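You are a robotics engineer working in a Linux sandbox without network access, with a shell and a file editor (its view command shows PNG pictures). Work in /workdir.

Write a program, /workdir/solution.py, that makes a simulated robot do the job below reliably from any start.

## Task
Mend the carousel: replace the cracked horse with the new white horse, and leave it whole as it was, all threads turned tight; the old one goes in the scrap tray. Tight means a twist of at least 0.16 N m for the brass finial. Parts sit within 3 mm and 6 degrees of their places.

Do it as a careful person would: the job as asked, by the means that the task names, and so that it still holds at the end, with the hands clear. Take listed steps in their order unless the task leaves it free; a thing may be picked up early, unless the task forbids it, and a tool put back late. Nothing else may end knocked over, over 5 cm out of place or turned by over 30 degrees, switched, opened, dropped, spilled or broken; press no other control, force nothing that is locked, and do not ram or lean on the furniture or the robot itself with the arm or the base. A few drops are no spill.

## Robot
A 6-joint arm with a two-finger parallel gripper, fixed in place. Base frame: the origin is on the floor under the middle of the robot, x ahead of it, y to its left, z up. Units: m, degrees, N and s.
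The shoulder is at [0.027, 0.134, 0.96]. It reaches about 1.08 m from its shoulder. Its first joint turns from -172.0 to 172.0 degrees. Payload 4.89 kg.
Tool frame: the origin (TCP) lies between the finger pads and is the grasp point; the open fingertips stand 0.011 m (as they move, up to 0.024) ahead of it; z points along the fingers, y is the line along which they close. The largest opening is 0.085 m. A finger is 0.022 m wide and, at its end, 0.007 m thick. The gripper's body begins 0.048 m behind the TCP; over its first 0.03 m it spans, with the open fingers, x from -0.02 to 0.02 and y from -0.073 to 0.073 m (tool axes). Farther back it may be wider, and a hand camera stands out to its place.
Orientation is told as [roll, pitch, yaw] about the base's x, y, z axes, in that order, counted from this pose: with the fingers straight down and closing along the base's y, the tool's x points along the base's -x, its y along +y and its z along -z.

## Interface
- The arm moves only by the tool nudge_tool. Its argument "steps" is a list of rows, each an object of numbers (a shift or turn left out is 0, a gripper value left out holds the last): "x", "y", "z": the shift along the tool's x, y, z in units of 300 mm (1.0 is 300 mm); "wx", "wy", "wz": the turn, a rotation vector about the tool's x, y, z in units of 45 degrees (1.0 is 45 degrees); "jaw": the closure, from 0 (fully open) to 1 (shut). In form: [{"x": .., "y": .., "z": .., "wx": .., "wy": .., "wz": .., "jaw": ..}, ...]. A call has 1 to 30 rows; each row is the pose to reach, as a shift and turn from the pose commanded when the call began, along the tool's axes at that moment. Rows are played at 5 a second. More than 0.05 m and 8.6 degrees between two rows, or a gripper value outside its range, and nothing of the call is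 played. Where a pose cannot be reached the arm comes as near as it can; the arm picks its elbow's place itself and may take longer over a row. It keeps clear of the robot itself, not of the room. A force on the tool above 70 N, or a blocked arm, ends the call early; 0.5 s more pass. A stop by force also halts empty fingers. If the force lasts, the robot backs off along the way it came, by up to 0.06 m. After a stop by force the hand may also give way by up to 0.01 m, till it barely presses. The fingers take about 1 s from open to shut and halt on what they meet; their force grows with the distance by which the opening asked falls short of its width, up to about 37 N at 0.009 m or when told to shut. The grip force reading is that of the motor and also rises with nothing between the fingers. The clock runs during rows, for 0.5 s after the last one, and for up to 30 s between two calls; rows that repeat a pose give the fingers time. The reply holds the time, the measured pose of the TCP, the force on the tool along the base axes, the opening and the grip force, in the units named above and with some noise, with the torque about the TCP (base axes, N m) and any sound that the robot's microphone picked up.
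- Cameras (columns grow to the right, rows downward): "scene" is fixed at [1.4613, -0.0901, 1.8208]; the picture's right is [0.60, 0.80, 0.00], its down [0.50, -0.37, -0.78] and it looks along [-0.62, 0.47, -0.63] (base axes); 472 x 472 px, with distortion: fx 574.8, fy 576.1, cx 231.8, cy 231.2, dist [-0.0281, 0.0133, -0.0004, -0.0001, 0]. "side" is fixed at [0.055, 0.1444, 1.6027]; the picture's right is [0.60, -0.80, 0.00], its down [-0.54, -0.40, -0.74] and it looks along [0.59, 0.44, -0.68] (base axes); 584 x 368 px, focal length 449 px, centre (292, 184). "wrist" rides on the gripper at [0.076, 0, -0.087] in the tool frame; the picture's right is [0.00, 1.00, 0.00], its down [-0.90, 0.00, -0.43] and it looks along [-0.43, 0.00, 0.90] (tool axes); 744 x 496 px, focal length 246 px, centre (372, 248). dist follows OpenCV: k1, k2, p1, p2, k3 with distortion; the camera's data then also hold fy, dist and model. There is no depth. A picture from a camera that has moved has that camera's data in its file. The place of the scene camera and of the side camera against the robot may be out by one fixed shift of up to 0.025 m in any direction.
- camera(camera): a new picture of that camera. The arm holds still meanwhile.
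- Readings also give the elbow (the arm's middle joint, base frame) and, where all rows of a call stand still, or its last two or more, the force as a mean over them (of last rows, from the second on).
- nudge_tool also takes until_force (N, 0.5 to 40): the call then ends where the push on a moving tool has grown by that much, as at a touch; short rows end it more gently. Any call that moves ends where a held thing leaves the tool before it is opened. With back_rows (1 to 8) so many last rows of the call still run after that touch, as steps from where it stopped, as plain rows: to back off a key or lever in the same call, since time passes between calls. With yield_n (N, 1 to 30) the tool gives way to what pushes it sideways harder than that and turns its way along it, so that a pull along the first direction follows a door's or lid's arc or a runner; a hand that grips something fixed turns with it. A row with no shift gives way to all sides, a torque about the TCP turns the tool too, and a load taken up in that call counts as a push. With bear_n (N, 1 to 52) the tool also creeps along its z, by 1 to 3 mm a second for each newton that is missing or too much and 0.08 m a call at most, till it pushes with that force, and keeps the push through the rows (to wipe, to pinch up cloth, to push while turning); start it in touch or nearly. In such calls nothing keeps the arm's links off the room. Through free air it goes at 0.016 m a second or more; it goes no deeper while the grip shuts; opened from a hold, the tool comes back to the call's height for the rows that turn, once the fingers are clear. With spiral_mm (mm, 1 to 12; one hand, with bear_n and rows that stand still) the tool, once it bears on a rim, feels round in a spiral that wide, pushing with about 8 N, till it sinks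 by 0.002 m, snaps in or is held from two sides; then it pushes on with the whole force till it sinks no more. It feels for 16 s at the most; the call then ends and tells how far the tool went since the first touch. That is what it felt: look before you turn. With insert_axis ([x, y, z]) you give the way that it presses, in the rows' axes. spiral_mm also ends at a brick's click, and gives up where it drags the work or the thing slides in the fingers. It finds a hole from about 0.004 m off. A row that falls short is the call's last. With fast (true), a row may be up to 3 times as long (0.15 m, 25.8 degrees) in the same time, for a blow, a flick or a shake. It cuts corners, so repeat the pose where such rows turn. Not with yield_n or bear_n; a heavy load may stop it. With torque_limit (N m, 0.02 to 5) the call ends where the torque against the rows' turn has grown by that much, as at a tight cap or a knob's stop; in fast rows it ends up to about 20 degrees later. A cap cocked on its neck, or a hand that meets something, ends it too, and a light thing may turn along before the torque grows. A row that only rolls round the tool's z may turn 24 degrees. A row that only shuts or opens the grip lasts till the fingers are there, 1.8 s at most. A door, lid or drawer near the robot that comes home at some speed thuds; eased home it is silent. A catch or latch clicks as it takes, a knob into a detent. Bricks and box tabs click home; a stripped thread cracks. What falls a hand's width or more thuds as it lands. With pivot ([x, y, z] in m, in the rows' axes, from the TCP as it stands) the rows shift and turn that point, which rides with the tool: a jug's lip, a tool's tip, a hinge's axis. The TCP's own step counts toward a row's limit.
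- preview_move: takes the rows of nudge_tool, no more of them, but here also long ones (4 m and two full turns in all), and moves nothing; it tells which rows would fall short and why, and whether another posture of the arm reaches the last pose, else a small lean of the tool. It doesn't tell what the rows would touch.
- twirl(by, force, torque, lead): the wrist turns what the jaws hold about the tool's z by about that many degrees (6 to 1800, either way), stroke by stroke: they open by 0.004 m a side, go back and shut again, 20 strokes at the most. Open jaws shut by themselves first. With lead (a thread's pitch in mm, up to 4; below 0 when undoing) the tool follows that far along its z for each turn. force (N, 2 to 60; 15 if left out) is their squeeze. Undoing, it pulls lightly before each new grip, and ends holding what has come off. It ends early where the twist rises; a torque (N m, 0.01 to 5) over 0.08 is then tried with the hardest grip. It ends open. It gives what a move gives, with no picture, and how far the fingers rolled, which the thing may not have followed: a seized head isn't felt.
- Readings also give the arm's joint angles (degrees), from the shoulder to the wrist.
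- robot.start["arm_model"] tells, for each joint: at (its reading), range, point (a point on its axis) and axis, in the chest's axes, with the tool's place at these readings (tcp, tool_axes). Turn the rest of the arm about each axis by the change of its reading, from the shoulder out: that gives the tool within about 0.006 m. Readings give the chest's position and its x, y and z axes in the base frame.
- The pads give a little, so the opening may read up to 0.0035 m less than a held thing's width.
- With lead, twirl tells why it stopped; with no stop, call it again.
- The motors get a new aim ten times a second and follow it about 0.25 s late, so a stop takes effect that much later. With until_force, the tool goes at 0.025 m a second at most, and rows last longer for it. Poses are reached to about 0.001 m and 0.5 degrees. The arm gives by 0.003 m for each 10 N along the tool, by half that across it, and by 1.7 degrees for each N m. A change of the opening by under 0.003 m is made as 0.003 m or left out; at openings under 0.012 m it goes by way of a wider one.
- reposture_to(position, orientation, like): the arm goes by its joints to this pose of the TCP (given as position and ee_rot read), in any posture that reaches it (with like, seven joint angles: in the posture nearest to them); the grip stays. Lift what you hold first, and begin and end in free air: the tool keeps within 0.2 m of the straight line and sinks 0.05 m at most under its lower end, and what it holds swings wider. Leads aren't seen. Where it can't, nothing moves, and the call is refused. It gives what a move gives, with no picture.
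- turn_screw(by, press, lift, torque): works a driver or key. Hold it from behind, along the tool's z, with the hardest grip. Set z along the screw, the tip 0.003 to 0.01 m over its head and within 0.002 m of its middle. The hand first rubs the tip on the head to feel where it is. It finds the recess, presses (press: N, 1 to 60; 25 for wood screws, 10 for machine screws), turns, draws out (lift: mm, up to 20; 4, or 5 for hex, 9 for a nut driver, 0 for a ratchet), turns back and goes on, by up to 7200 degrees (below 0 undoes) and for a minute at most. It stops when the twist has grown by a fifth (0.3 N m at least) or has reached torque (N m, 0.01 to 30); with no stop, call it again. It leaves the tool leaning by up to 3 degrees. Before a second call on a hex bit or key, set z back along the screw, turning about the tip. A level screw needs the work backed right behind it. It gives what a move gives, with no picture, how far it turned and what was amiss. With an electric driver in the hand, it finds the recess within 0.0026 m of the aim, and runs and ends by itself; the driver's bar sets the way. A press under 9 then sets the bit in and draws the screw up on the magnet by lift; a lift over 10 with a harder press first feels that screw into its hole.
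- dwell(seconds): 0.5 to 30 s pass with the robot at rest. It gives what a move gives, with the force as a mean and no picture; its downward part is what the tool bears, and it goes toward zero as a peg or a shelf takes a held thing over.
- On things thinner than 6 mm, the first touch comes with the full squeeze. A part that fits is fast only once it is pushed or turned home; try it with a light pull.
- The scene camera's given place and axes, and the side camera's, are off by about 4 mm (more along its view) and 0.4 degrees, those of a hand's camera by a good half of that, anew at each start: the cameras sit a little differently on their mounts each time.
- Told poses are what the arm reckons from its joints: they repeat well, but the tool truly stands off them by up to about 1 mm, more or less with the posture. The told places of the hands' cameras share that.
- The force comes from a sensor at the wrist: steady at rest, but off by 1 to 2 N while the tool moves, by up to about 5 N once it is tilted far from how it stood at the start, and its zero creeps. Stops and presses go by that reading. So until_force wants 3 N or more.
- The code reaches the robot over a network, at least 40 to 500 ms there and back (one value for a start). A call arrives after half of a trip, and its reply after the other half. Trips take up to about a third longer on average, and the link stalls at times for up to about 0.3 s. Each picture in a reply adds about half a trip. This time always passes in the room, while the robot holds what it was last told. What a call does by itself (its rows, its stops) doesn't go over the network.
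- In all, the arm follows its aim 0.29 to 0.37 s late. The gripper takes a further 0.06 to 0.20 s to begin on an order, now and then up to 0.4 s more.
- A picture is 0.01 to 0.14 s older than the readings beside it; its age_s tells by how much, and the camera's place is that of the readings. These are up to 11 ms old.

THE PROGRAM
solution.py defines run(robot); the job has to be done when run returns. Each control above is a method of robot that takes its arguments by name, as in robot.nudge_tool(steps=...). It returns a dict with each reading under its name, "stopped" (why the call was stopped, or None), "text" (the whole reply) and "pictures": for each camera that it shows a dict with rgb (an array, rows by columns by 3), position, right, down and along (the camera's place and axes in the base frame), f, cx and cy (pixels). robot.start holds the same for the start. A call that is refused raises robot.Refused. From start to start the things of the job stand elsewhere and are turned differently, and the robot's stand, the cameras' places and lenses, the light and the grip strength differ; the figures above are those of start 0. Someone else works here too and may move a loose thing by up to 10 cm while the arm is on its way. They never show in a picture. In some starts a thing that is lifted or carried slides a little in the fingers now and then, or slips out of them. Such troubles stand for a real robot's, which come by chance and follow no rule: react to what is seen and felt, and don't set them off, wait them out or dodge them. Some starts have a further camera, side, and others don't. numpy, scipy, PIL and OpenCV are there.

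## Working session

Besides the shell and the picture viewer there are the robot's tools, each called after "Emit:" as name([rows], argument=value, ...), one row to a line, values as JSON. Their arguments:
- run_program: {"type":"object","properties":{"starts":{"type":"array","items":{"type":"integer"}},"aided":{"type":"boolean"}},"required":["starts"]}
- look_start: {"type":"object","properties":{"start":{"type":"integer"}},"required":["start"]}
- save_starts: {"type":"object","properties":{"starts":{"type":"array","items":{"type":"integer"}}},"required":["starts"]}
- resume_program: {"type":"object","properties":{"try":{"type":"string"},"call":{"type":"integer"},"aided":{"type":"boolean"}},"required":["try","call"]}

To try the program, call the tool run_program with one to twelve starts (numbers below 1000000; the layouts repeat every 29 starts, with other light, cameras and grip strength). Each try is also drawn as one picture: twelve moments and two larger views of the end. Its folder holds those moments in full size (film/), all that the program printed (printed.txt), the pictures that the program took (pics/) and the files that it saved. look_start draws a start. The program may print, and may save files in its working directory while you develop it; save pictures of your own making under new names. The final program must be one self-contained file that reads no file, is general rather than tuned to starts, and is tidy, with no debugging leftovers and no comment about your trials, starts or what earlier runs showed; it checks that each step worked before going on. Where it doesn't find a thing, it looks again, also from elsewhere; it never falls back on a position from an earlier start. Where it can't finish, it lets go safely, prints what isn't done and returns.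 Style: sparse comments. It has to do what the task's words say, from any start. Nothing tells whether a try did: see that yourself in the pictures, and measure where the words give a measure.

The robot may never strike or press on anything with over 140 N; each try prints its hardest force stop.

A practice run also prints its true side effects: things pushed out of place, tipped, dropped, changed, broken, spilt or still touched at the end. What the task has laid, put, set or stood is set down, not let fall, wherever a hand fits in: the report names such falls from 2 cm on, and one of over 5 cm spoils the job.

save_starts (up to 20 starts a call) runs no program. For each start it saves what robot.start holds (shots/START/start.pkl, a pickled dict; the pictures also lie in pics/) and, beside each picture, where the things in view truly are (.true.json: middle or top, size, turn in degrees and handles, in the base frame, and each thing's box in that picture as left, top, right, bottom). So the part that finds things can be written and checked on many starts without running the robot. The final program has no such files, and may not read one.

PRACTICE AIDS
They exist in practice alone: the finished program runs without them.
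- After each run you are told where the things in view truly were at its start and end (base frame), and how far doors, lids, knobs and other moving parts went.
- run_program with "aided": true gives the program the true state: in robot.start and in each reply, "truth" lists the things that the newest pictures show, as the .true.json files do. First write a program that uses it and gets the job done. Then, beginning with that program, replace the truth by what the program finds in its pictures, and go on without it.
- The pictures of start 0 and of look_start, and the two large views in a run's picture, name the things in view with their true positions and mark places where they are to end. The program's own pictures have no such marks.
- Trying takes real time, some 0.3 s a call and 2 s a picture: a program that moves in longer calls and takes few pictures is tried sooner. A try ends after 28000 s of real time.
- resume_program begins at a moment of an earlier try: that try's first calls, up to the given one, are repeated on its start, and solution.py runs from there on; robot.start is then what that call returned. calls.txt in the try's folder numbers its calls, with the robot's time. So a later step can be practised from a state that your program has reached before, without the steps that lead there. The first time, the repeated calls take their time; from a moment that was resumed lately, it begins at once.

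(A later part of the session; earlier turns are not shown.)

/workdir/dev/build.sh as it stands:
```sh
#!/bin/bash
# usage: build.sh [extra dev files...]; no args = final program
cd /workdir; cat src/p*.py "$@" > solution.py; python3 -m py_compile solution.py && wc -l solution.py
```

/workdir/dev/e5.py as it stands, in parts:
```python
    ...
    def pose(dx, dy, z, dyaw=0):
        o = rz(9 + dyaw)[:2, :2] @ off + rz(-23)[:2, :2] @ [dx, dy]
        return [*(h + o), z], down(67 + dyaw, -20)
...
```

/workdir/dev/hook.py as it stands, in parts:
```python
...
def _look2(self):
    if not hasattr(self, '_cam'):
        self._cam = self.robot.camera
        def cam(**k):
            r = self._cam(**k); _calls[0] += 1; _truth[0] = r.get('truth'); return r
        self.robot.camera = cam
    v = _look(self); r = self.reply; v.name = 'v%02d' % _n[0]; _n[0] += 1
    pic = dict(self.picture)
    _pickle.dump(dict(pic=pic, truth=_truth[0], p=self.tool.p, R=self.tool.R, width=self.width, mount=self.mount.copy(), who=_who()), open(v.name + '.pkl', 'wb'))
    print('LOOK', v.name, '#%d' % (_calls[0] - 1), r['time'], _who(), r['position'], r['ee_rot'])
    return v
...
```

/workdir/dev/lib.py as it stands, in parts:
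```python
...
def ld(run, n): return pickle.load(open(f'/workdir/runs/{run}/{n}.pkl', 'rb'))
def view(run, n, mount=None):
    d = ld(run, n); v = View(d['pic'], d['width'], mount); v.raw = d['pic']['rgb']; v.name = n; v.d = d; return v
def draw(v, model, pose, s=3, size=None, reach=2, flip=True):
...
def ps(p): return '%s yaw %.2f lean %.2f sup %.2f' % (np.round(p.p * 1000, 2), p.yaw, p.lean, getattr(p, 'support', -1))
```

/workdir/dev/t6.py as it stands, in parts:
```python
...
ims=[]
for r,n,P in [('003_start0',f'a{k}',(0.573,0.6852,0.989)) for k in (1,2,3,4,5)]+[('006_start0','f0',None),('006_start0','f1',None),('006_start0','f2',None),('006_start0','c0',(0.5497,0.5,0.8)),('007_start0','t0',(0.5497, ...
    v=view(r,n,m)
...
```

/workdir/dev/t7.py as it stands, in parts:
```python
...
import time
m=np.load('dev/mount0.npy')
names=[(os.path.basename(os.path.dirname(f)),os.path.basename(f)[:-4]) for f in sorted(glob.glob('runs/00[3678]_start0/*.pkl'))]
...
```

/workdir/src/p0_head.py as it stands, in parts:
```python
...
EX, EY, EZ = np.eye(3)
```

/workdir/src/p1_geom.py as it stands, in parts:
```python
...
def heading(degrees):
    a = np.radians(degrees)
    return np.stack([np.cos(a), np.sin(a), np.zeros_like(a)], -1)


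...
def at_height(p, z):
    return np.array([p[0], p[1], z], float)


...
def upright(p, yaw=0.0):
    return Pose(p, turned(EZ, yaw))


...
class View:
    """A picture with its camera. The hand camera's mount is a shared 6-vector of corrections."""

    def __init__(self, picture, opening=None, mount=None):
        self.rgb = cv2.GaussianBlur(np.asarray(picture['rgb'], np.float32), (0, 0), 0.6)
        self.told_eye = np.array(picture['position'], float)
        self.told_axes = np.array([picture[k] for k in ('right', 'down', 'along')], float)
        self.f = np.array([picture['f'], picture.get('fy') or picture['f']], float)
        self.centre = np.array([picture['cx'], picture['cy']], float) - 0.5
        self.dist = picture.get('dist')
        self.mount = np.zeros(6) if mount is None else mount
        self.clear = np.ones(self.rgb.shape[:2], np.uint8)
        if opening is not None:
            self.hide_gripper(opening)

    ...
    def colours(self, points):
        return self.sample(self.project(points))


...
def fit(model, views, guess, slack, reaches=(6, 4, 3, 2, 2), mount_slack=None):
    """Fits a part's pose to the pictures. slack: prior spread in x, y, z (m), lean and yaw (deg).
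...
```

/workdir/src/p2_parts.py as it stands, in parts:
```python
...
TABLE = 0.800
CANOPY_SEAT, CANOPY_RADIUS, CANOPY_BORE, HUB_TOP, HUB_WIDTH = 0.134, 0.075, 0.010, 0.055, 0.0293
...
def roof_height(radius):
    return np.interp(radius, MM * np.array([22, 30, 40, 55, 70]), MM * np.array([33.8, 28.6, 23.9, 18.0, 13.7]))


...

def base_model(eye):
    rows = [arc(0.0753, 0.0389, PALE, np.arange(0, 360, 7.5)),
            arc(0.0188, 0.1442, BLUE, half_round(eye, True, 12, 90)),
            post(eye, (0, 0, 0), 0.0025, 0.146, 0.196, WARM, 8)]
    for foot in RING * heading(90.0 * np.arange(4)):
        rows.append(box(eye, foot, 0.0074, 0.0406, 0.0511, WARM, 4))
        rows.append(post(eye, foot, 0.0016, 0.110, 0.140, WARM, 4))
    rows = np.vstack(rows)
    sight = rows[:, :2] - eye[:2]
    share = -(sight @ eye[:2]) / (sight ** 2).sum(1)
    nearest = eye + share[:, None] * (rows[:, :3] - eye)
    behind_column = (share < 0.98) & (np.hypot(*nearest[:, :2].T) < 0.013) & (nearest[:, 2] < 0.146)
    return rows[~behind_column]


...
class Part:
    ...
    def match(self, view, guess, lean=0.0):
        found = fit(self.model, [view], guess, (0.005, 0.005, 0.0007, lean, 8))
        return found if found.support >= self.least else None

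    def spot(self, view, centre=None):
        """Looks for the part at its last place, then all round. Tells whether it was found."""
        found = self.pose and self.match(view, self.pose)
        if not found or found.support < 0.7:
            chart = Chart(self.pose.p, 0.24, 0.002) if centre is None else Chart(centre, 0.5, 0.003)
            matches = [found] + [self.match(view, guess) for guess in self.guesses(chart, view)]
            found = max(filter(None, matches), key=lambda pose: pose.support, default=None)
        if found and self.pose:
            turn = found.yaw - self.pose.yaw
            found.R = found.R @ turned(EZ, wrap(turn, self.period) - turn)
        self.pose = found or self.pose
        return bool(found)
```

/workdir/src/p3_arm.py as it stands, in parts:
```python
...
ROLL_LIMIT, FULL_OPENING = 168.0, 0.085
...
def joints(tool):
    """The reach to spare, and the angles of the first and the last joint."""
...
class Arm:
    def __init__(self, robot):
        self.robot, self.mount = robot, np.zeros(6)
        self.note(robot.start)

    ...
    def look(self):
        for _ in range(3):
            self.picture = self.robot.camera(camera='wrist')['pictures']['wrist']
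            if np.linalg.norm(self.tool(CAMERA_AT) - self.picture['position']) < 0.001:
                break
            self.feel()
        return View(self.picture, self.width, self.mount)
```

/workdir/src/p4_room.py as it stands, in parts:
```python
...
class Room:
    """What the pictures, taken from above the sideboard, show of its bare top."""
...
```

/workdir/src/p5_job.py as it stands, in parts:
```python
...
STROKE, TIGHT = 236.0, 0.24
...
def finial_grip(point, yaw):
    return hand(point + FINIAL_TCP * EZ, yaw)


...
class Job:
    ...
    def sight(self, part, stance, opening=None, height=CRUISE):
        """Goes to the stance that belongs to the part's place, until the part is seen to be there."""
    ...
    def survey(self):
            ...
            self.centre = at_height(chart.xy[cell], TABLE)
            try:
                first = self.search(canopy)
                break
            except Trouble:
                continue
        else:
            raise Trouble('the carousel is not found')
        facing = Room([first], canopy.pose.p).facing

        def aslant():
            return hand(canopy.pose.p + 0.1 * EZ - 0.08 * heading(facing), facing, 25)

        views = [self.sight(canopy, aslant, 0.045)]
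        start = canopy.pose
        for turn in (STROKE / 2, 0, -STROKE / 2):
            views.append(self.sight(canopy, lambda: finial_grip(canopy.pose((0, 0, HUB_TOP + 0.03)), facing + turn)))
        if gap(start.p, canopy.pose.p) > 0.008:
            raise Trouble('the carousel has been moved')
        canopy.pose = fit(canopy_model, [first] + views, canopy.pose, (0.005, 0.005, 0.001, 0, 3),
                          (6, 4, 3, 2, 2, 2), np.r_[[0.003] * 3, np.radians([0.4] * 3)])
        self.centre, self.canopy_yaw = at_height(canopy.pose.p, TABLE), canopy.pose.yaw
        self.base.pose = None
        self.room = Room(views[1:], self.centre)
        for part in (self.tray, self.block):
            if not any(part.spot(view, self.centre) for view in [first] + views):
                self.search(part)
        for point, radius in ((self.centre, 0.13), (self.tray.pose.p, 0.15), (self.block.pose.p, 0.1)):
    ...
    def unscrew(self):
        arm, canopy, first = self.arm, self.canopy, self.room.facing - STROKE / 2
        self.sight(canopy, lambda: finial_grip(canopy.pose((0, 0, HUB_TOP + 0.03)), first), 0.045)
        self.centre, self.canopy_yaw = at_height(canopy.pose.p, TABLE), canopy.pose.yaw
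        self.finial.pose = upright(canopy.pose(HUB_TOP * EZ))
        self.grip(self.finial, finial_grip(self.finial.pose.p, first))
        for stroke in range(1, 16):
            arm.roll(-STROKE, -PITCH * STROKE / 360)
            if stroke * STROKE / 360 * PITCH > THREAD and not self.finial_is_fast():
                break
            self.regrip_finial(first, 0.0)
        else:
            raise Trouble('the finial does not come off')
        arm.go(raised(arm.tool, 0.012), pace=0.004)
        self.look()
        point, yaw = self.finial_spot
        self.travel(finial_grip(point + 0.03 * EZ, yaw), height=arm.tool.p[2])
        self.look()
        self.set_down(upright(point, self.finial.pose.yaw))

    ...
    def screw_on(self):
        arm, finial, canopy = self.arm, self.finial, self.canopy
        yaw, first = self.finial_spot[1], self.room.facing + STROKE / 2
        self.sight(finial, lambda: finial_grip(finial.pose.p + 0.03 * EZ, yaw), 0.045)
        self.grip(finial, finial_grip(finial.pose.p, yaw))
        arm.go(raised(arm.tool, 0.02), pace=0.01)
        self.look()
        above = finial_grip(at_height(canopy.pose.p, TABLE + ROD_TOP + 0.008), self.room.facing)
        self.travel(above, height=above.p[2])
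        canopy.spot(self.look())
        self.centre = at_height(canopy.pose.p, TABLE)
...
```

Emit:
run_program(starts=[2,13,16], aided=true)

```text
start 2: the program ran to its end; ended at 21 s after 10 calls; force stops 0; side effects: none; picture: runs/012_start2/film.png
truly, at the start (base frame, m): carousel base middle [0.567, 0.539, 0.899], turned 7.0 degrees; white horse middle [0.73, 0.474, 0.855], turned 33.0 degrees; white horse middle [0.616, 0.546, 0.891], turned 97.0 degrees; white horse middle [0.56, 0.589, 0.891], turned -173.0 degrees; white horse middle [0.517, 0.532, 0.891], turned -83.0 degrees; striped canopy middle [0.567, 0.539, 0.961], turned 7.0 degrees; brass finial middle [0.567, 0.539, 1.004], turned 7.0 degrees; cracked horse middle [0.574, 0.49, 0.891], turned 7.0 degrees; scrap tray top [0.355, 0.515, 0.804], turned 0.0 degrees; tissue box middle [0.098, 0.579, 0.836], turned 18.0 degrees
truly, at the end (base frame, m): carousel base middle [0.567, 0.539, 0.899], turned 7.0 degrees; white horse middle [0.73, 0.474, 0.855], turned 33.0 degrees; white horse middle [0.616, 0.546, 0.891], turned 97.0 degrees; striped canopy middle [0.567, 0.539, 0.961], turned 7.0 degrees; brass finial middle [0.567, 0.539, 1.004], turned 7.0 degrees; cracked horse middle [0.574, 0.49, 0.891], turned 7.0 degrees; scrap tray top [0.355, 0.515, 0.804], turned 0.0 degrees; wooden block middle [0.73, 0.473, 0.808], turned 33.0 degrees; scrap tray middle [0.355, 0.515, 0.817], turned 0.0 degrees; leaflet middle [0.902, 0.669, 0.933], turned 5.0 degrees; top wrapping sideboard drawer middle [0.45, 0.524, 0.63], slid to 0.0 (shut 0.0, open 0.308)
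truly, parts that move: top wrapping sideboard drawer slides from 0 (shut) to 308 (open) mm: 0 at the start, 0 to 0 on the way, 0 at the end
  #1 3.2 survey.search.travel.go.follow.play [0.4846, 0.454, 1.1699] [-0.1, -0.1, 67.0] F[-0.3, -0.2, 0.6] T0.01 w0.0851 g0 q6 -32  
LOOK v00 #2 3.2 survey.search [0.4846, 0.454, 1.1699] [-0.1, -0.1, 67.0]
SPOT canopy v00 [567.9 538.7 934.3] yaw -23.2 lean 0.0 sup 0.80  TRUE [0.567, 0.539, 0.961] yaw 7.0 tilt 0 z [0.934, 0.989]
  #3 6.2 survey.sight.travel.go.follow.play [0.5671, 0.4584, 1.0346] [0.1, -25.0, 89.8] F[-0.6, 0.4, 0.2] T-0.07 w0.0451 g0 q6 -65  
LOOK v01 #4 6.2 survey.sight.look [0.5671, 0.4584, 1.0346] [0.1, -25.0, 89.8]
SPOT canopy v01 [567.4 539.7 935.3] yaw -23.3 lean 0.0 sup 0.68  TRUE [0.567, 0.539, 0.961] yaw 7.0 tilt 0 z [0.934, 0.989]
  #5 11.8 survey.sight.travel.go.follow.play [0.5671, 0.54, 1.0463] [0.3, -0.1, -151.8] F[0.2, 0.1, 0.8] T0.00 w0.0451 g0 q6 -172  
LOOK v02 #6 11.8 survey.sight.look [0.5671, 0.54, 1.0463] [0.3, -0.1, -151.8]
SPOT canopy v02 [566.3 540.  936. ] yaw -23.3 lean 0.0 sup 0.71  TRUE [0.567, 0.539, 0.961] yaw 7.0 tilt 0 z [0.934, 0.989]
  #7 16.4 survey.sight.travel.go.follow.play [0.5665, 0.5403, 1.0472] [0.2, -0.2, 90.0] F[-0.3, 0.1, 0.2] T0.01 w0.0451 g0 q6 -54  
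LOOK v03 #8 16.4 survey.sight.look [0.5665, 0.5403, 1.0472] [0.2, -0.2, 90.0]
SPOT canopy v03 [567.2 538.3 937.3] yaw -23.3 lean 0.0 sup 0.87  TRUE [0.567, 0.539, 0.961] yaw 7.0 tilt 0 z [0.934, 0.989]
  #9 20.9 survey.sight.travel.go.follow.play [0.567, 0.5381, 1.0487] [0.1, -0.2, -28.2] F[-0.3, 0.3, 0.4] T0.00 w0.0451 g0 q6 64  
LOOK v04 #10 20.9 survey.sight.look [0.567, 0.5381, 1.0487] [0.1, -0.2, -28.2]
SPOT canopy v04 [564.7 539.2 938. ] yaw -23.3 lean 0.0 sup 0.85  TRUE [0.567, 0.539, 0.961] yaw 7.0 tilt 0 z [0.934, 0.989]
SPOT tray v00 [354.8 514.4 800.3] yaw 0.1 lean 0.0 sup 0.94  TRUE [0.355, 0.515, 0.804] yaw 0.0 tilt None z None
SPOT block v00 [730.5 473.5 800.1] yaw 32.7 lean 0.0 sup 0.96  TRUE [0.73, 0.473, 0.808] yaw 33.0 tilt 0 z [0.8, 0.816]
MOUNT [ 0.57 -0.67  3.29] [ 0.28 -0.08  0.09] [566.4 539.2 935.8] yaw -23.2 lean 0.0 sup 0.79 facing 90.0 spots (array([0.48137132, 0.69420521, 0.8       ]), 58.742927135701784) (array([0.34637132, 0.67920521, 0.8       ]), 67.13839350270487)

start 13: the program ran to its end; ended at 23 s after 10 calls; force stops 0; side effects: none; picture: runs/012_start13/film.png
truly, at the start (base frame, m): carousel base middle [0.448, 0.727, 0.899], turned -7.0 degrees; white horse middle [0.651, 0.511, 0.855], turned -18.0 degrees; white horse middle [0.498, 0.721, 0.891], turned 83.0 degrees; white horse middle [0.399, 0.732, 0.891], turned -97.0 degrees; striped canopy middle [0.448, 0.727, 0.961], turned -7.0 degrees; brass finial middle [0.448, 0.727, 1.004], turned -7.0 degrees; cracked horse middle [0.443, 0.677, 0.891], turned -7.0 degrees; scrap tray top [0.255, 0.565, 0.804], turned 0.0 degrees
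truly, at the end (base frame, m): carousel base middle [0.448, 0.727, 0.899], turned -7.0 degrees; white horse middle [0.651, 0.511, 0.855], turned -18.0 degrees; white horse middle [0.498, 0.721, 0.891], turned 83.0 degrees; white horse middle [0.399, 0.732, 0.891], turned -97.0 degrees; striped canopy middle [0.448, 0.727, 0.961], turned -7.0 degrees; brass finial middle [0.448, 0.727, 1.004], turned -7.0 degrees; cracked horse middle [0.443, 0.677, 0.891], turned -7.0 degrees; scrap tray top [0.255, 0.565, 0.804], turned 0.0 degrees; scrap tray middle [0.255, 0.565, 0.817], turned 0.0 degrees; wooden block middle [0.65, 0.511, 0.808], turned -18.0 degrees; leaflet middle [0.798, 0.695, 0.933], turned -2.0 degrees
truly, parts that move: top wrapping sideboard drawer slides from 0 (shut) to 308 (open) mm: 0 at the start, 0 to 0 on the way, 0 at the end
  #1 3.6 survey.search.travel.go.follow.play [0.4046, 0.6174, 1.1698] [0.2, 0.1, 80.9] F[-0.8, -0.7, -0.1] T0.00 w0.0853 g0 q6 -31  
LOOK v00 #2 3.6 survey.search [0.4046, 0.6174, 1.1698] [0.2, 0.1, 80.9]
SPOT canopy v00 [450.  727.9 933.9] yaw -37.9 lean 0.0 sup 0.87  TRUE [0.448, 0.727, 0.961] yaw -7.0 tilt 0 z [0.934, 0.989]
  #3 6.6 survey.sight.travel.go.follow.play [0.4501, 0.6476, 1.0342] [-0.3, -25.0, 89.4] F[-0.1, 0.4, 0.0] T0.02 w0.0452 g0 q6 -44  
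LOOK v01 #4 6.6 survey.sight.look [0.4501, 0.6476, 1.0342] [-0.3, -25.0, 89.4]
SPOT canopy v01 [448.3 728.2 933.6] yaw -37.7 lean 0.0 sup 0.78  TRUE [0.448, 0.727, 0.961] yaw -7.0 tilt 0 z [0.934, 0.989]
  #5 12.4 survey.sight.travel.go.follow.play [0.4481, 0.7284, 1.0449] [0.1, 0.0, -152.2] F[-0.4, 0.1, 1.0] T0.01 w0.0452 g0 q6 -155  
LOOK v02 #6 12.4 survey.sight.look [0.4481, 0.7284, 1.0449] [0.1, 0.0, -152.2]
SPOT canopy v02 [449.  724.  933.8] yaw -37.9 lean 0.0 sup 0.83  TRUE [0.448, 0.727, 0.961] yaw -7.0 tilt 0 z [0.934, 0.989]
  #7 17.2 survey.sight.travel.go.follow.play [0.4492, 0.7243, 1.0452] [-0.1, -0.2, 89.4] F[-0.5, -0.1, -0.1] T0.01 w0.0452 g0 q6 -37  
LOOK v03 #8 17.2 survey.sight.look [0.4492, 0.7243, 1.0452] [-0.1, -0.2, 89.4]
SPOT canopy v03 [448.  728.7 933.4] yaw -37.8 lean 0.0 sup 0.85  TRUE [0.448, 0.727, 0.961] yaw -7.0 tilt 0 z [0.934, 0.989]
  #9 22.0 survey.sight.travel.go.follow.play [0.4482, 0.7285, 1.0447] [-0.1, 0.0, -28.2] F[-1.0, -0.8, -0.6] T0.00 w0.0452 g0 q6 81  
LOOK v04 #10 22.0 survey.sight.look [0.4482, 0.7285, 1.0447] [-0.1, 0.0, -28.2]
SPOT canopy v04 [452.2 727.1 933.4] yaw -37.8 lean 0.0 sup 0.85  TRUE [0.448, 0.727, 0.961] yaw -7.0 tilt 0 z [0.934, 0.989]
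SPOT tray v00 [257.2 564.5 799.9] yaw -0.1 lean 0.0 sup 0.71  TRUE [0.255, 0.565, 0.804] yaw 0.0 tilt None z None
SPOT block v00 [650.6 510.4 800.1] yaw -18.3 lean 0.0 sup 0.98  TRUE [0.65, 0.511, 0.808] yaw -18.0 tilt 0 z [0.8, 0.816]
MOUNT [-2.8  -2.09 -0.3 ] [ 0.01 -0.32  0.27] [449.7 726.4 932.6] yaw -37.5 lean 0.0 sup 0.76 facing 90.0 spots (array([0.2897355 , 0.76144901, 0.8       ]), 73.21100046801426) (array([0.1547355 , 0.76144901, 0.8       ]), 112.90800171336626)

start 16: the program ran to its end; ended at 21 s after 10 calls; force stops 0; side effects: none; picture: runs/012_start16/film.png
truly, at the start (base frame, m): carousel base middle [0.617, 0.605, 0.899], turned 4.0 degrees; white horse middle [0.813, 0.544, 0.855], turned -10.0 degrees; white horse middle [0.667, 0.609, 0.891], turned 94.0 degrees; white horse middle [0.613, 0.655, 0.891], turned -176.0 degrees; white horse middle [0.567, 0.601, 0.891], turned -86.0 degrees; striped canopy middle [0.617, 0.605, 0.961], turned 4.0 degrees; brass finial middle [0.617, 0.605, 1.004], turned 4.0 degrees; cracked horse middle [0.621, 0.555, 0.891], turned 4.0 degrees; scrap tray top [0.405, 0.615, 0.804], turned 0.0 degrees
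truly, at the end (base frame, m): carousel base middle [0.617, 0.605, 0.899], turned 4.0 degrees; white horse middle [0.813, 0.544, 0.855], turned -10.0 degrees; white horse middle [0.667, 0.609, 0.891], turned 94.0 degrees; white horse middle [0.613, 0.655, 0.891], turned -176.0 degrees; white horse middle [0.567, 0.601, 0.891], turned -86.0 degrees; striped canopy middle [0.617, 0.605, 0.961], turned 4.0 degrees; brass finial middle [0.617, 0.605, 1.004], turned 4.0 degrees; cracked horse middle [0.621, 0.555, 0.891], turned 4.0 degrees; scrap tray top [0.405, 0.615, 0.804], turned 0.0 degrees; wooden block middle [0.812, 0.544, 0.808], turned -10.0 degrees; scrap tray middle [0.405, 0.615, 0.817], turned 0.0 degrees; leaflet middle [0.949, 0.754, 0.933], turned -2.0 degrees; top wrapping sideboard drawer middle [0.5, 0.624, 0.63], slid to 0.0 (shut 0.0, open 0.308)
truly, parts that move: top wrapping sideboard drawer slides from 0 (shut) to 308 (open) mm: 0 at the start, 0 to 0 on the way, 0 at the end
  #1 3.8 survey.search.travel.go.follow.play [0.5275, 0.5188, 1.1705] [-0.2, 0.0, 67.9] F[-0.8, 0.0, 0.5] T-0.01 w0.0851 g0 q6 -31  
LOOK v00 #2 3.8 survey.search [0.5275, 0.5188, 1.1705] [-0.2, 0.0, 67.9]
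SPOT canopy v00 [619.  604.9 934.2] yaw -26.5 lean 0.0 sup 0.88  TRUE [0.617, 0.605, 0.961] yaw 4.0 tilt 0 z [0.934, 0.989]
  #3 6.6 survey.sight.travel.go.follow.play [0.6188, 0.525, 1.0335] [0.4, -24.9, 89.9] F[-0.9, 0.6, -0.2] T-0.06 w0.0452 g0 q6 -62  
LOOK v01 #4 6.6 survey.sight.look [0.6188, 0.525, 1.0335] [0.4, -24.9, 89.9]
SPOT canopy v01 [618.3 605.2 933.9] yaw -26.5 lean 0.0 sup 0.79  TRUE [0.617, 0.605, 0.961] yaw 4.0 tilt 0 z [0.934, 0.989]
  #5 12.0 survey.sight.travel.go.follow.play [0.6182, 0.6056, 1.0459] [-0.1, 0.0, -152.1] F[-0.6, 0.0, 0.7] T0.02 w0.0452 g0 q6 -170  
LOOK v02 #6 12.0 survey.sight.look [0.6182, 0.6056, 1.0459] [-0.1, 0.0, -152.1]
SPOT canopy v02 [615.  605.9 933.7] yaw -26.5 lean 0.0 sup 0.85  TRUE [0.617, 0.605, 0.961] yaw 4.0 tilt 0 z [0.934, 0.989]
  #7 16.4 survey.sight.travel.go.follow.play [0.6154, 0.6059, 1.0442] [-0.2, -0.1, 89.9] F[-0.6, 0.1, 0.2] T0.00 w0.0452 g0 q6 -52  
LOOK v03 #8 16.4 survey.sight.look [0.6154, 0.6059, 1.0442] [-0.2, -0.1, 89.9]
SPOT canopy v03 [618.3 605.1 933.6] yaw -26.4 lean 0.0 sup 0.90  TRUE [0.617, 0.605, 0.961] yaw 4.0 tilt 0 z [0.934, 0.989]
  #9 20.8 survey.sight.travel.go.follow.play [0.6173, 0.605, 1.0454] [0.0, -0.2, -27.8] F[-0.5, 0.0, 0.2] T-0.01 w0.0452 g0 q6 66  
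LOOK v04 #10 20.8 survey.sight.look [0.6173, 0.605, 1.0454] [0.0, -0.2, -27.8]
SPOT canopy v04 [616.3 602.8 933.5] yaw -26.4 lean 0.0 sup 0.86  TRUE [0.617, 0.605, 0.961] yaw 4.0 tilt 0 z [0.934, 0.989]
SPOT tray v00 [405.2 614.6 800.1] yaw -0.0 lean 0.0 sup 0.94  TRUE [0.405, 0.615, 0.804] yaw 0.0 tilt None z None
SPOT block v00 [811.2 543.4 800. ] yaw -10.0 lean 0.0 sup 0.98  TRUE [0.812, 0.544, 0.808] yaw -10.0 tilt 0 z [0.8, 0.816]
MOUNT [ 1.1   0.24 -0.35] [-0.24 -0.19 -0.07] [616.5 604.6 933.5] yaw -26.4 lean 0.0 sup 0.79 facing 90.0 spots (array([0.54646872, 0.7896265 , 0.8       ]), 58.363838155258605) (array([0.41146872, 0.7746265 , 0.8       ]), 65.59493604024733)
```

```bash
cd /workdir; cat >> dev/lib.py <<'E'
def views(run, mount=None):
    out = []
    for f in sorted(glob.glob(f'/workdir/runs/{run}/v*.pkl')):
        n = os.path.basename(f)[:-4]; d = ld(run, n); v = view(run, n, d['mount'] if mount is None else mount); out.append(v)
    return out
def tru(v, name):
    return [t for t in v.d['truth'] or [] if t['name'] == name]
E
cat > dev/t9.py <<'E'
from dev.lib import *
for run in sys.argv[1:]:
    m=np.zeros(6); vs=views(run,m)[:5]; t=tru(vs[0],'striped canopy')[0]
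    g=upright(at_height(t['centre'],0.934),t['yaw']+30)
    for use in ([0,1,2,3,4],[2,3,4],[1,2,3,4]):
        m[:]=0
        p=fit(canopy_model,[vs[k] for k in use],g,(0.005,0.005,0.001,0,3),(6,4,3,2,2,2),np.r_[[0.003]*3,np.radians([0.4]*3)])
        print(run,use,t['centre'],ps(p),(m[:3]*1000).round(2),np.degrees(m[3:]).round(2))
        print('    ',[ (np.round((fit(canopy_model,[v],p,(0.005,0.005,0.003,0,3)).p-p.p)*1000,1)).tolist() for v in vs])
    print('   cream',[np.median(v.colours(p(0.05*heading(45.+60*np.arange(6))+roof_height(0.05)*EZ))[0],0).round() for v in vs])
E
python3 -m dev.t9 012_start2 012_start13 012_start16
```

```text
012_start2 [0, 1, 2, 3, 4] [0.567, 0.539, 0.961] [566.37 539.23 934.66] yaw 36.92 lean 0.00 sup 0.80 [ 0.62 -1.18  4.35] [ 0.27 -0.07  0.16]
     [[-0.4, -0.5, 0.7], [0.1, -0.2, 0.1], [0.3, 0.0, 0.7], [0.1, 0.2, -0.3], [-0.1, 0.1, 0.0]]
012_start2 [2, 3, 4] [0.567, 0.539, 0.961] [566.34 539.24 934.46] yaw 36.68 lean 0.00 sup 0.80 [ 0.36 -0.46  4.34] [ 0.02 -0.13 -0.08]
     [[-0.6, -1.1, 0.0], [0.3, -0.1, 0.1], [0.3, 0.1, 0.7], [0.1, 0.1, -0.3], [-0.2, 0.1, 0.2]]
012_start2 [1, 2, 3, 4] [0.567, 0.539, 0.961] [566.36 539.23 934.49] yaw 36.96 lean 0.00 sup 0.80 [ 0.04 -0.58  4.36] [ 0.06 -0.24  0.16]
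     [[-1.0, -0.6, 0.1], [0.1, -0.1, 0.1], [0.3, 0.0, 0.6], [0.1, 0.2, -0.3], [-0.2, 0.1, 0.2]]
   cream [array([174., 168., 143.], dtype=float32), array([164., 158., 132.], dtype=float32), array([178., 172., 147.], dtype=float32), array([179., 172., 146.], dtype=float32), array([168., 161., 137.], dtype=float32)]
012_start13 [0, 1, 2, 3, 4] [0.448, 0.727, 0.961] [449.73 726.44 932.87] yaw 22.54 lean 0.00 sup 0.76 [-2.86 -1.98 -0.49] [ 0.01 -0.33  0.27]
     [[0.6, -0.2, 0.3], [-0.0, 0.5, -0.7], [0.3, 0.1, 0.6], [-0.1, 0.4, -0.2], [-0.1, 0.0, 0.1]]
012_start13 [2, 3, 4] [0.448, 0.727, 0.961] [449.72 726.45 933.95] yaw 22.19 lean 0.00 sup 0.81 [-1.96 -1.   -1.31] [-0.16 -0.05 -0.04]
     [[1.6, -1.0, -0.2], [0.3, 0.1, -1.0], [0.2, 0.1, 0.4], [-0.0, 0.4, -0.4], [-0.1, -0.0, -0.1]]
012_start13 [1, 2, 3, 4] [0.448, 0.727, 0.961] [449.74 726.42 932.82] yaw 22.40 lean 0.00 sup 0.76 [-2.25 -1.83 -0.51] [-0.04 -0.15  0.15]
     [[1.1, -0.5, 0.2], [0.2, 0.7, -0.8], [0.3, 0.1, 0.7], [-0.1, 0.4, -0.3], [-0.2, 0.0, 0.2]]
   cream [array([200., 179., 160.], dtype=float32), array([179., 160., 142.], dtype=float32), array([186., 167., 148.], dtype=float32), array([203., 182., 162.], dtype=float32), array([190., 172., 153.], dtype=float32)]
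012_start16 [0, 1, 2, 3, 4] [0.617, 0.605, 0.961] [616.47 604.62 933.62] yaw 33.55 lean 0.00 sup 0.79 [ 1.09  0.29 -0.46] [-0.24 -0.19 -0.08]
     [[-0.3, -0.3, 0.7], [0.0, 0.2, -0.2], [-0.1, 0.0, 0.1], [0.0, -0.1, 0.1], [0.1, 0.0, -0.1]]
012_start16 [2, 3, 4] [0.617, 0.605, 0.961] [616.46 604.62 933.92] yaw 33.60 lean 0.00 sup 0.86 [ 0.99  0.34 -0.69] [-0.22 -0.22 -0.04]
     [[-0.3, -0.2, 0.7], [-0.0, 0.1, -0.2], [-0.1, 0.0, 0.1], [0.0, -0.1, 0.1], [0.1, 0.0, -0.1]]
012_start16 [1, 2, 3, 4] [0.617, 0.605, 0.961] [616.46 604.62 933.7 ] yaw 33.58 lean 0.00 sup 0.79 [ 1.05  0.15 -0.56] [-0.19 -0.21 -0.05]
     [[-0.3, -0.2, 0.9], [-0.0, 0.1, -0.1], [-0.0, 0.0, 0.2], [0.0, -0.1, 0.1], [0.1, 0.1, -0.0]]
   cream [array([170., 157., 131.], dtype=float32), array([149., 137., 115.], dtype=float32), array([184., 171., 142.], dtype=float32), array([160., 148., 123.], dtype=float32), array([182., 167., 140.], dtype=float32)]
```

```bash
cd /workdir; python3 - <<'E'
import sys; sys.path.insert(0,'.')
from dev.lib import *
m=np.load('dev/mount0.npy')
for r,n in (('003_start0','a0'),('003_start0','a1'),('006_start0','c0')):
    v=view(r,n,m); p=upright((0.573,0.685,0.934),7); print(np.median(v.colours(p(0.05*heading(45.+60*np.arange(6))+roof_height(0.05)*EZ))[0],0))
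def sub(f,a,b):
    s=open(f).read(); assert a in s,(f,a); open(f,'w').write(s.replace(a,b))
sub('src/p1_geom.py','''opening=None, mount=None):
        self.rgb = cv2.GaussianBlur(np.asarray(picture['rgb'], np.float32), (0, 0), 0.6)''','''opening=None, mount=None, balance=1.0):
        self.rgb = cv2.GaussianBlur(np.float32(picture['rgb'] * balance), (0, 0), 0.6)''')
sub('src/p3_arm.py',"self.robot, self.mount = robot, np.zeros(6)","self.robot, self.mount, self.balance = robot, np.zeros(6), np.ones(3)")
sub('src/p3_arm.py',"View(self.picture, self.width, self.mount)","View(self.picture, self.width, self.mount, self.balance)")
sub('src/p2_parts.py','''def base_model(eye):''','''CREAM = np.array([182.0, 171.0, 146.0])
CREAM_STRIPES = 0.05 * heading(45.0 + 60 * np.arange(6)) + roof_height(0.05) * EZ


def base_model(eye):''')
sub('src/p2_parts.py','''        found = self.pose and self.match(view, self.pose)
''','''        found = self.pose and self.match(view, upright(at_height(self.pose.p, self.level()), self.pose.yaw))
''')
sub('src/p2_parts.py','''    def spot(self''','''    def level(self):
        return TABLE + CANOPY_SEAT * (self.pose.p[2] > TABLE + CANOPY_SEAT / 2)

    def spot(self''')
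sub('src/p5_job.py','''        facing = Room([first], canopy.pose.p).facing
''','''        gains = CREAM / np.median(first.colours(canopy.pose(CREAM_STRIPES))[0], 0)
        first.rgb *= gains
        arm.balance *= gains
        facing = Room([first], canopy.pose.p).facing
        high = min(facing + STROKE / 2, joints(finial_grip(canopy.pose.p, facing))[1] + ROLL_LIMIT - 8)
        self.sweep = high - STROKE, high
''')
sub('src/p5_job.py','''        for turn in (STROKE / 2, 0, -STROKE / 2):
            views.append(self.sight(canopy, lambda: finial_grip(canopy.pose((0, 0, HUB_TOP + 0.03)), facing + turn)))''','''        for yaw in np.linspace(high, high - STROKE, 3):
            views.append(self.sight(canopy, lambda: finial_grip(canopy.pose((0, 0, HUB_TOP + 0.03)), yaw)))''')
sub('src/p5_job.py',"fit(canopy_model, [first] + views, canopy.pose, (","fit(canopy_model, [first] + views, upright(at_height(canopy.pose.p, TABLE + CANOPY_SEAT), canopy.pose.yaw), (")
sub('src/p5_job.py',"self.room.facing - STROKE / 2","self.sweep[0]")
sub('src/p5_job.py',"self.room.facing + STROKE / 2","self.sweep[1]")
sub('dev/hook.py',"mount=self.mount.copy(),","mount=self.mount.copy(), balance=self.balance.copy(),")
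sub('dev/lib.py',"View(d['pic'], d['width'], mount)","View(d['pic'], d['width'], mount, d.get('balance', 1.0))")
E
cat >> dev/hook.py <<'E'
_run = run
def run(robot):
    try:
        _run(robot)
    finally:
        print(' ' * 1500)
E
dev/build.sh dev/hook.py
```

```text
[178.21486 167.66782 143.19952]
[202.64606 188.77837 162.62938]
[193.49448 181.78616 154.87271]
1247 solution.py
```

Emit:
run_program(starts=[0,2,13,16], aided=true)

```text
start 0: the program crashed; ended at 131 s after 77 calls; force stops 0; side effects: none; picture: runs/013_start0/film.png
truly, at the start (base frame, m): carousel base middle [0.573, 0.685, 0.899], turned -23.0 degrees; white horse middle [0.722, 0.509, 0.855], turned -32.0 degrees; white horse middle [0.619, 0.666, 0.891], turned 67.0 degrees; white horse middle [0.592, 0.731, 0.891], turned 157.0 degrees; white horse middle [0.526, 0.704, 0.891], turned -113.0 degrees; striped canopy middle [0.573, 0.685, 0.961], turned -23.0 degrees; brass finial middle [0.573, 0.685, 1.004], turned -23.0 degrees; cracked horse middle [0.554, 0.639, 0.891], turned -23.0 degrees; scrap tray top [0.355, 0.565, 0.804], turned 0.0 degrees
truly, at the end (base frame, m): carousel base middle [0.573, 0.685, 0.899], turned -23.0 degrees; white horse middle [0.722, 0.509, 0.855], turned -32.0 degrees; white horse middle [0.619, 0.666, 0.891], turned 67.0 degrees; white horse middle [0.591, 0.731, 0.891], turned 157.0 degrees; white horse middle [0.526, 0.703, 0.891], turned -113.0 degrees; striped canopy middle [0.573, 0.685, 0.961], turned -23.0 degrees; brass finial middle [0.153, 0.753, 0.82], turned 140.0 degrees; cracked horse middle [0.554, 0.638, 0.891], turned -23.0 degrees; scrap tray top [0.355, 0.565, 0.804], turned 0.0 degrees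; scrap tray middle [0.355, 0.565, 0.817], turned 0.0 degrees; wooden block middle [0.722, 0.51, 0.808], turned -32.0 degrees; top wrapping sideboard drawer middle [0.45, 0.574, 0.63], slid to 0.0 (shut 0.0, open 0.308)
truly, parts that move: top wrapping sideboard drawer slides from 0 (shut) to 308 (open) mm: 0 at the start, 0 to 0 on the way, 0 at the end
                                                                                                                                                                                                                                                                                                                                                                                                                                                                                                                                                                                                                                                                                                                                                                                                                                                                                                                                                                                                                                                                                                                                                                                                                                                                                                                                                                                                                                                                                                                                              
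Traceback (most recent call last):
  File "solution.py", line 1245, in run
    _run(robot)
    ~~~~^^^^^^^
  File "solution.py", line 1179, in run
    step()
    ~~~~^^
  File "solution.py", line 1008, in unscrew
    self.travel(finial_grip(point + 0.03 * EZ, yaw), height=arm.tool.p[2])
    ~~~~~~~~~~~^^^^^^^^^^^^^^^^^^^^^^^^^^^^^^^^^^^^^^^^^^^^^^^^^^^^^^^^^^^
  File "solution.py", line 797, in travel
    arm.go(*way, target, pace=0.03 if self.held else 0.04, opening=opening)
    ~~~~~~^^^^^^^^^^^^^^^^^^^^^^^^^^^^^^^^^^^^^^^^^^^^^^^^^^^^^^^^^^^^^^^^^
  File "solution.py", line 665, in go
    raise Trouble(f"the move was stopped: {self.reply['stopped']}")
<run_path>.Trouble: the move was stopped: stopped in row 6: the held thing left the tool; the commanded pose is now the measured one

start 2: the program crashed; ended at 180 s after 96 calls; force stops 0; side effects: none; picture: runs/013_start2/film.png
truly, at the start (base frame, m): carousel base middle [0.567, 0.539, 0.899], turned 7.0 degrees; white horse middle [0.73, 0.474, 0.855], turned 33.0 degrees; white horse middle [0.616, 0.546, 0.891], turned 97.0 degrees; white horse middle [0.56, 0.589, 0.891], turned -173.0 degrees; white horse middle [0.517, 0.532, 0.891], turned -83.0 degrees; striped canopy middle [0.567, 0.539, 0.961], turned 7.0 degrees; brass finial middle [0.567, 0.539, 1.004], turned 7.0 degrees; cracked horse middle [0.574, 0.49, 0.891], turned 7.0 degrees; scrap tray top [0.355, 0.515, 0.804], turned 0.0 degrees; tissue box middle [0.098, 0.579, 0.836], turned 18.0 degrees
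truly, at the end (base frame, m): carousel base middle [0.567, 0.539, 0.899], turned 7.0 degrees; white horse middle [0.73, 0.474, 0.855], turned 33.0 degrees; white horse middle [0.616, 0.546, 0.891], turned 97.0 degrees; white horse middle [0.56, 0.589, 0.891], turned -173.0 degrees; white horse middle [0.517, 0.532, 0.891], turned -83.0 degrees; striped canopy middle [0.482, 0.694, 0.827], turned 19.0 degrees; brass finial middle [0.346, 0.68, 0.815], turned 78.0 degrees; cracked horse middle [0.574, 0.49, 0.891], turned 7.0 degrees; scrap tray top [0.355, 0.515, 0.804], turned 0.0 degrees; wooden block middle [0.73, 0.473, 0.808], turned 33.0 degrees; scrap tray middle [0.355, 0.515, 0.817], turned 0.0 degrees; leaflet middle [0.902, 0.669, 0.933], turned 5.0 degrees; top wrapping sideboard drawer middle [0.45, 0.524, 0.63], slid to 0.0 (shut 0.0, open 0.308)
truly, parts that move: top wrapping sideboard drawer slides from 0 (shut) to 308 (open) mm: 0 at the start, 0 to 0 on the way, 0 at the end
  0.07  0.18] 7.058928590344476
                                                                                                                                                                                                                                                                                                                                                                                                                                                                                                                                                                                                                                                                                                                                                                                                                                                                                                                                                                                                                                                                                                                                                                                                                                                                                                                                                                                                      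                                                                                                                                                      
Traceback (most recent call last):
  File "solution.py", line 1245, in run
    _run(robot)
    ~~~~^^^^^^^
  File "solution.py", line 1179, in run
    step()
    ~~~~^^
  File "solution.py", line 1038, in scrap_old
    view = self.sight(self.base, lambda: backed(pole_grip(place(), 0, 35), 0.035), 0.02)
  File "solution.py", line 817, in sight
    self.travel(stance(), opening, height)
    ~~~~~~~~~~~^^^^^^^^^^^^^^^^^^^^^^^^^^^
  File "solution.py", line 797, in travel
    arm.go(*way, target, pace=0.03 if self.held else 0.04, opening=opening)
    ~~~~~~^^^^^^^^^^^^^^^^^^^^^^^^^^^^^^^^^^^^^^^^^^^^^^^^^^^^^^^^^^^^^^^^^
  File "solution.py", line 663, in go
    raise Trouble('a pose is out of reach')
<run_path>.Trouble: a pose is out of reach

start 13: the program crashed; ended at 216 s after 112 calls; force stops 0; side effects: none; picture: runs/013_start13/film.png
truly, at the start (base frame, m): carousel base middle [0.448, 0.727, 0.899], turned -7.0 degrees; white horse middle [0.651, 0.511, 0.855], turned -18.0 degrees; white horse middle [0.498, 0.721, 0.891], turned 83.0 degrees; white horse middle [0.399, 0.732, 0.891], turned -97.0 degrees; striped canopy middle [0.448, 0.727, 0.961], turned -7.0 degrees; brass finial middle [0.448, 0.727, 1.004], turned -7.0 degrees; cracked horse middle [0.443, 0.677, 0.891], turned -7.0 degrees; scrap tray top [0.255, 0.565, 0.804], turned 0.0 degrees
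truly, at the end (base frame, m): carousel base middle [0.449, 0.727, 0.899], turned -7.0 degrees; white horse middle [0.651, 0.511, 0.855], turned -18.0 degrees; white horse middle [0.498, 0.722, 0.891], turned 83.0 degrees; white horse middle [0.454, 0.777, 0.891], turned 173.0 degrees; white horse middle [0.399, 0.732, 0.891], turned -97.0 degrees; striped canopy middle [0.288, 0.762, 0.827], turned 4.0 degrees; brass finial middle [0.153, 0.763, 0.815], turned -24.0 degrees; cracked horse middle [0.443, 0.677, 0.891], turned -7.0 degrees; scrap tray top [0.255, 0.565, 0.804], turned 0.0 degrees; scrap tray middle [0.255, 0.565, 0.817], turned 0.0 degrees; wooden block middle [0.65, 0.511, 0.808], turned -18.0 degrees; leaflet middle [0.798, 0.695, 0.933], turned -2.0 degrees; top wrapping sideboard drawer middle [0.35, 0.574, 0.63], slid to 0.0 (shut 0.0, open 0.308)
truly, parts that move: top wrapping sideboard drawer slides from 0 (shut) to 308 (open) mm: 0 at the start, 0 to 0 on the way, 0 at the end
0.08  0.18] -6.9269938272629945
                                                                                                                                                                                                                                                                                                                                                                                                                                                                                                                                                                                                                                                                                                                                                                                                                                                                                                                                                                                                                                                                                                                                                                                                                                                                                                                                                                                              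                                                                                                                                                              
Traceback (most recent call last):
  File "solution.py", line 1245, in run
    _run(robot)
    ~~~~^^^^^^^
  File "solution.py", line 1179, in run
    step()
    ~~~~^^
  File "solution.py", line 1038, in scrap_old
    view = self.sight(self.base, lambda: backed(pole_grip(place(), 0, 35), 0.035), 0.02)
  File "solution.py", line 817, in sight
    self.travel(stance(), opening, height)
    ~~~~~~~~~~~^^^^^^^^^^^^^^^^^^^^^^^^^^^
  File "solution.py", line 797, in travel
    arm.go(*way, target, pace=0.03 if self.held else 0.04, opening=opening)
    ~~~~~~^^^^^^^^^^^^^^^^^^^^^^^^^^^^^^^^^^^^^^^^^^^^^^^^^^^^^^^^^^^^^^^^^
  File "solution.py", line 663, in go
    raise Trouble('a pose is out of reach')
<run_path>.Trouble: a pose is out of reach

start 16: the program crashed; ended at 585 s after 382 calls; force stops 0; side effects: carousel finial is still touched; picture: runs/013_start16/film.png
truly, at the start (base frame, m): carousel base middle [0.617, 0.605, 0.899], turned 4.0 degrees; white horse middle [0.813, 0.544, 0.855], turned -10.0 degrees; white horse middle [0.667, 0.609, 0.891], turned 94.0 degrees; white horse middle [0.613, 0.655, 0.891], turned -176.0 degrees; white horse middle [0.567, 0.601, 0.891], turned -86.0 degrees; striped canopy middle [0.617, 0.605, 0.961], turned 4.0 degrees; brass finial middle [0.617, 0.605, 1.004], turned 4.0 degrees; cracked horse middle [0.621, 0.555, 0.891], turned 4.0 degrees; scrap tray top [0.405, 0.615, 0.804], turned 0.0 degrees
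truly, at the end (base frame, m): carousel base middle [0.617, 0.603, 0.899], turned 1.0 degrees; white horse middle [0.619, 0.553, 0.891], turned 1.0 degrees; white horse middle [0.667, 0.605, 0.891], turned 91.0 degrees; white horse middle [0.615, 0.653, 0.891], turned -179.0 degrees; white horse middle [0.567, 0.601, 0.891], turned -89.0 degrees; striped canopy middle [0.618, 0.602, 0.961], turned 1.0 degrees; brass finial middle [0.617, 0.603, 1.004], turned 179.0 degrees; cracked horse middle [0.404, 0.617, 0.811], turned -176.0 degrees; scrap tray top [0.405, 0.615, 0.804], turned 0.0 degrees; wooden block middle [0.813, 0.544, 0.808], turned -10.0 degrees; scrap tray middle [0.405, 0.615, 0.817], turned 0.0 degrees; leaflet middle [0.949, 0.754, 0.933], turned -2.0 degrees; top wrapping sideboard drawer middle [0.5, 0.624, 0.63], slid to 0.0 (shut 0.0, open 0.308)
truly, parts that move: top wrapping sideboard drawer slides from 0 (shut) to 308 (open) mm: 0 at the start, 0 to 0 on the way, 0 at the end
n.feel [0.617, 0.6031, 1.0168] [-0.1, 0.2, 33.7] F[-0.22, -0.39, 0.06] T0.10 w0.0252 g30 q6 4  
twist 0.158
  #380 582.3 screw_on.roll.play [0.617, 0.6031, 1.0168] [-0.1, 0.2, 30.8] F[0.4, -0.7, 0.6] T0.24 w0.0252 g31 q6 7  
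  #381 583.4 screw_on.feel [0.617, 0.6031, 1.0168] [-0.1, 0.2, 30.7] F[0.16, -0.27, 0.52] T0.15 w0.0252 g31 q6 7  
  #382 584.6 screw_on.feel [0.617, 0.6031, 1.0168] [-0.1, 0.2, 30.6] F[0.14, -0.25, 0.52] T0.16 w0.0252 g31 q6 7  
twist 0.178
                                                                                                                                                                                                                                                                                                                                                                                                                                                                                                                                                                                                                                                                                                                                                                                                                                                                                                                                                                                                                                                                                                                                                                                                                                                                                                                                                                                                                                                                                                                                                            
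Traceback (most recent call last):
  File "solution.py", line 1245, in run
    _run(robot)
    ~~~~^^^^^^^
  File "solution.py", line 1179, in run
    step()
    ~~~~^^
  File "solution.py", line 1171, in screw_on
    raise Trouble('the finial does not get tight')
<run_path>.Trouble: the finial does not get tight
```

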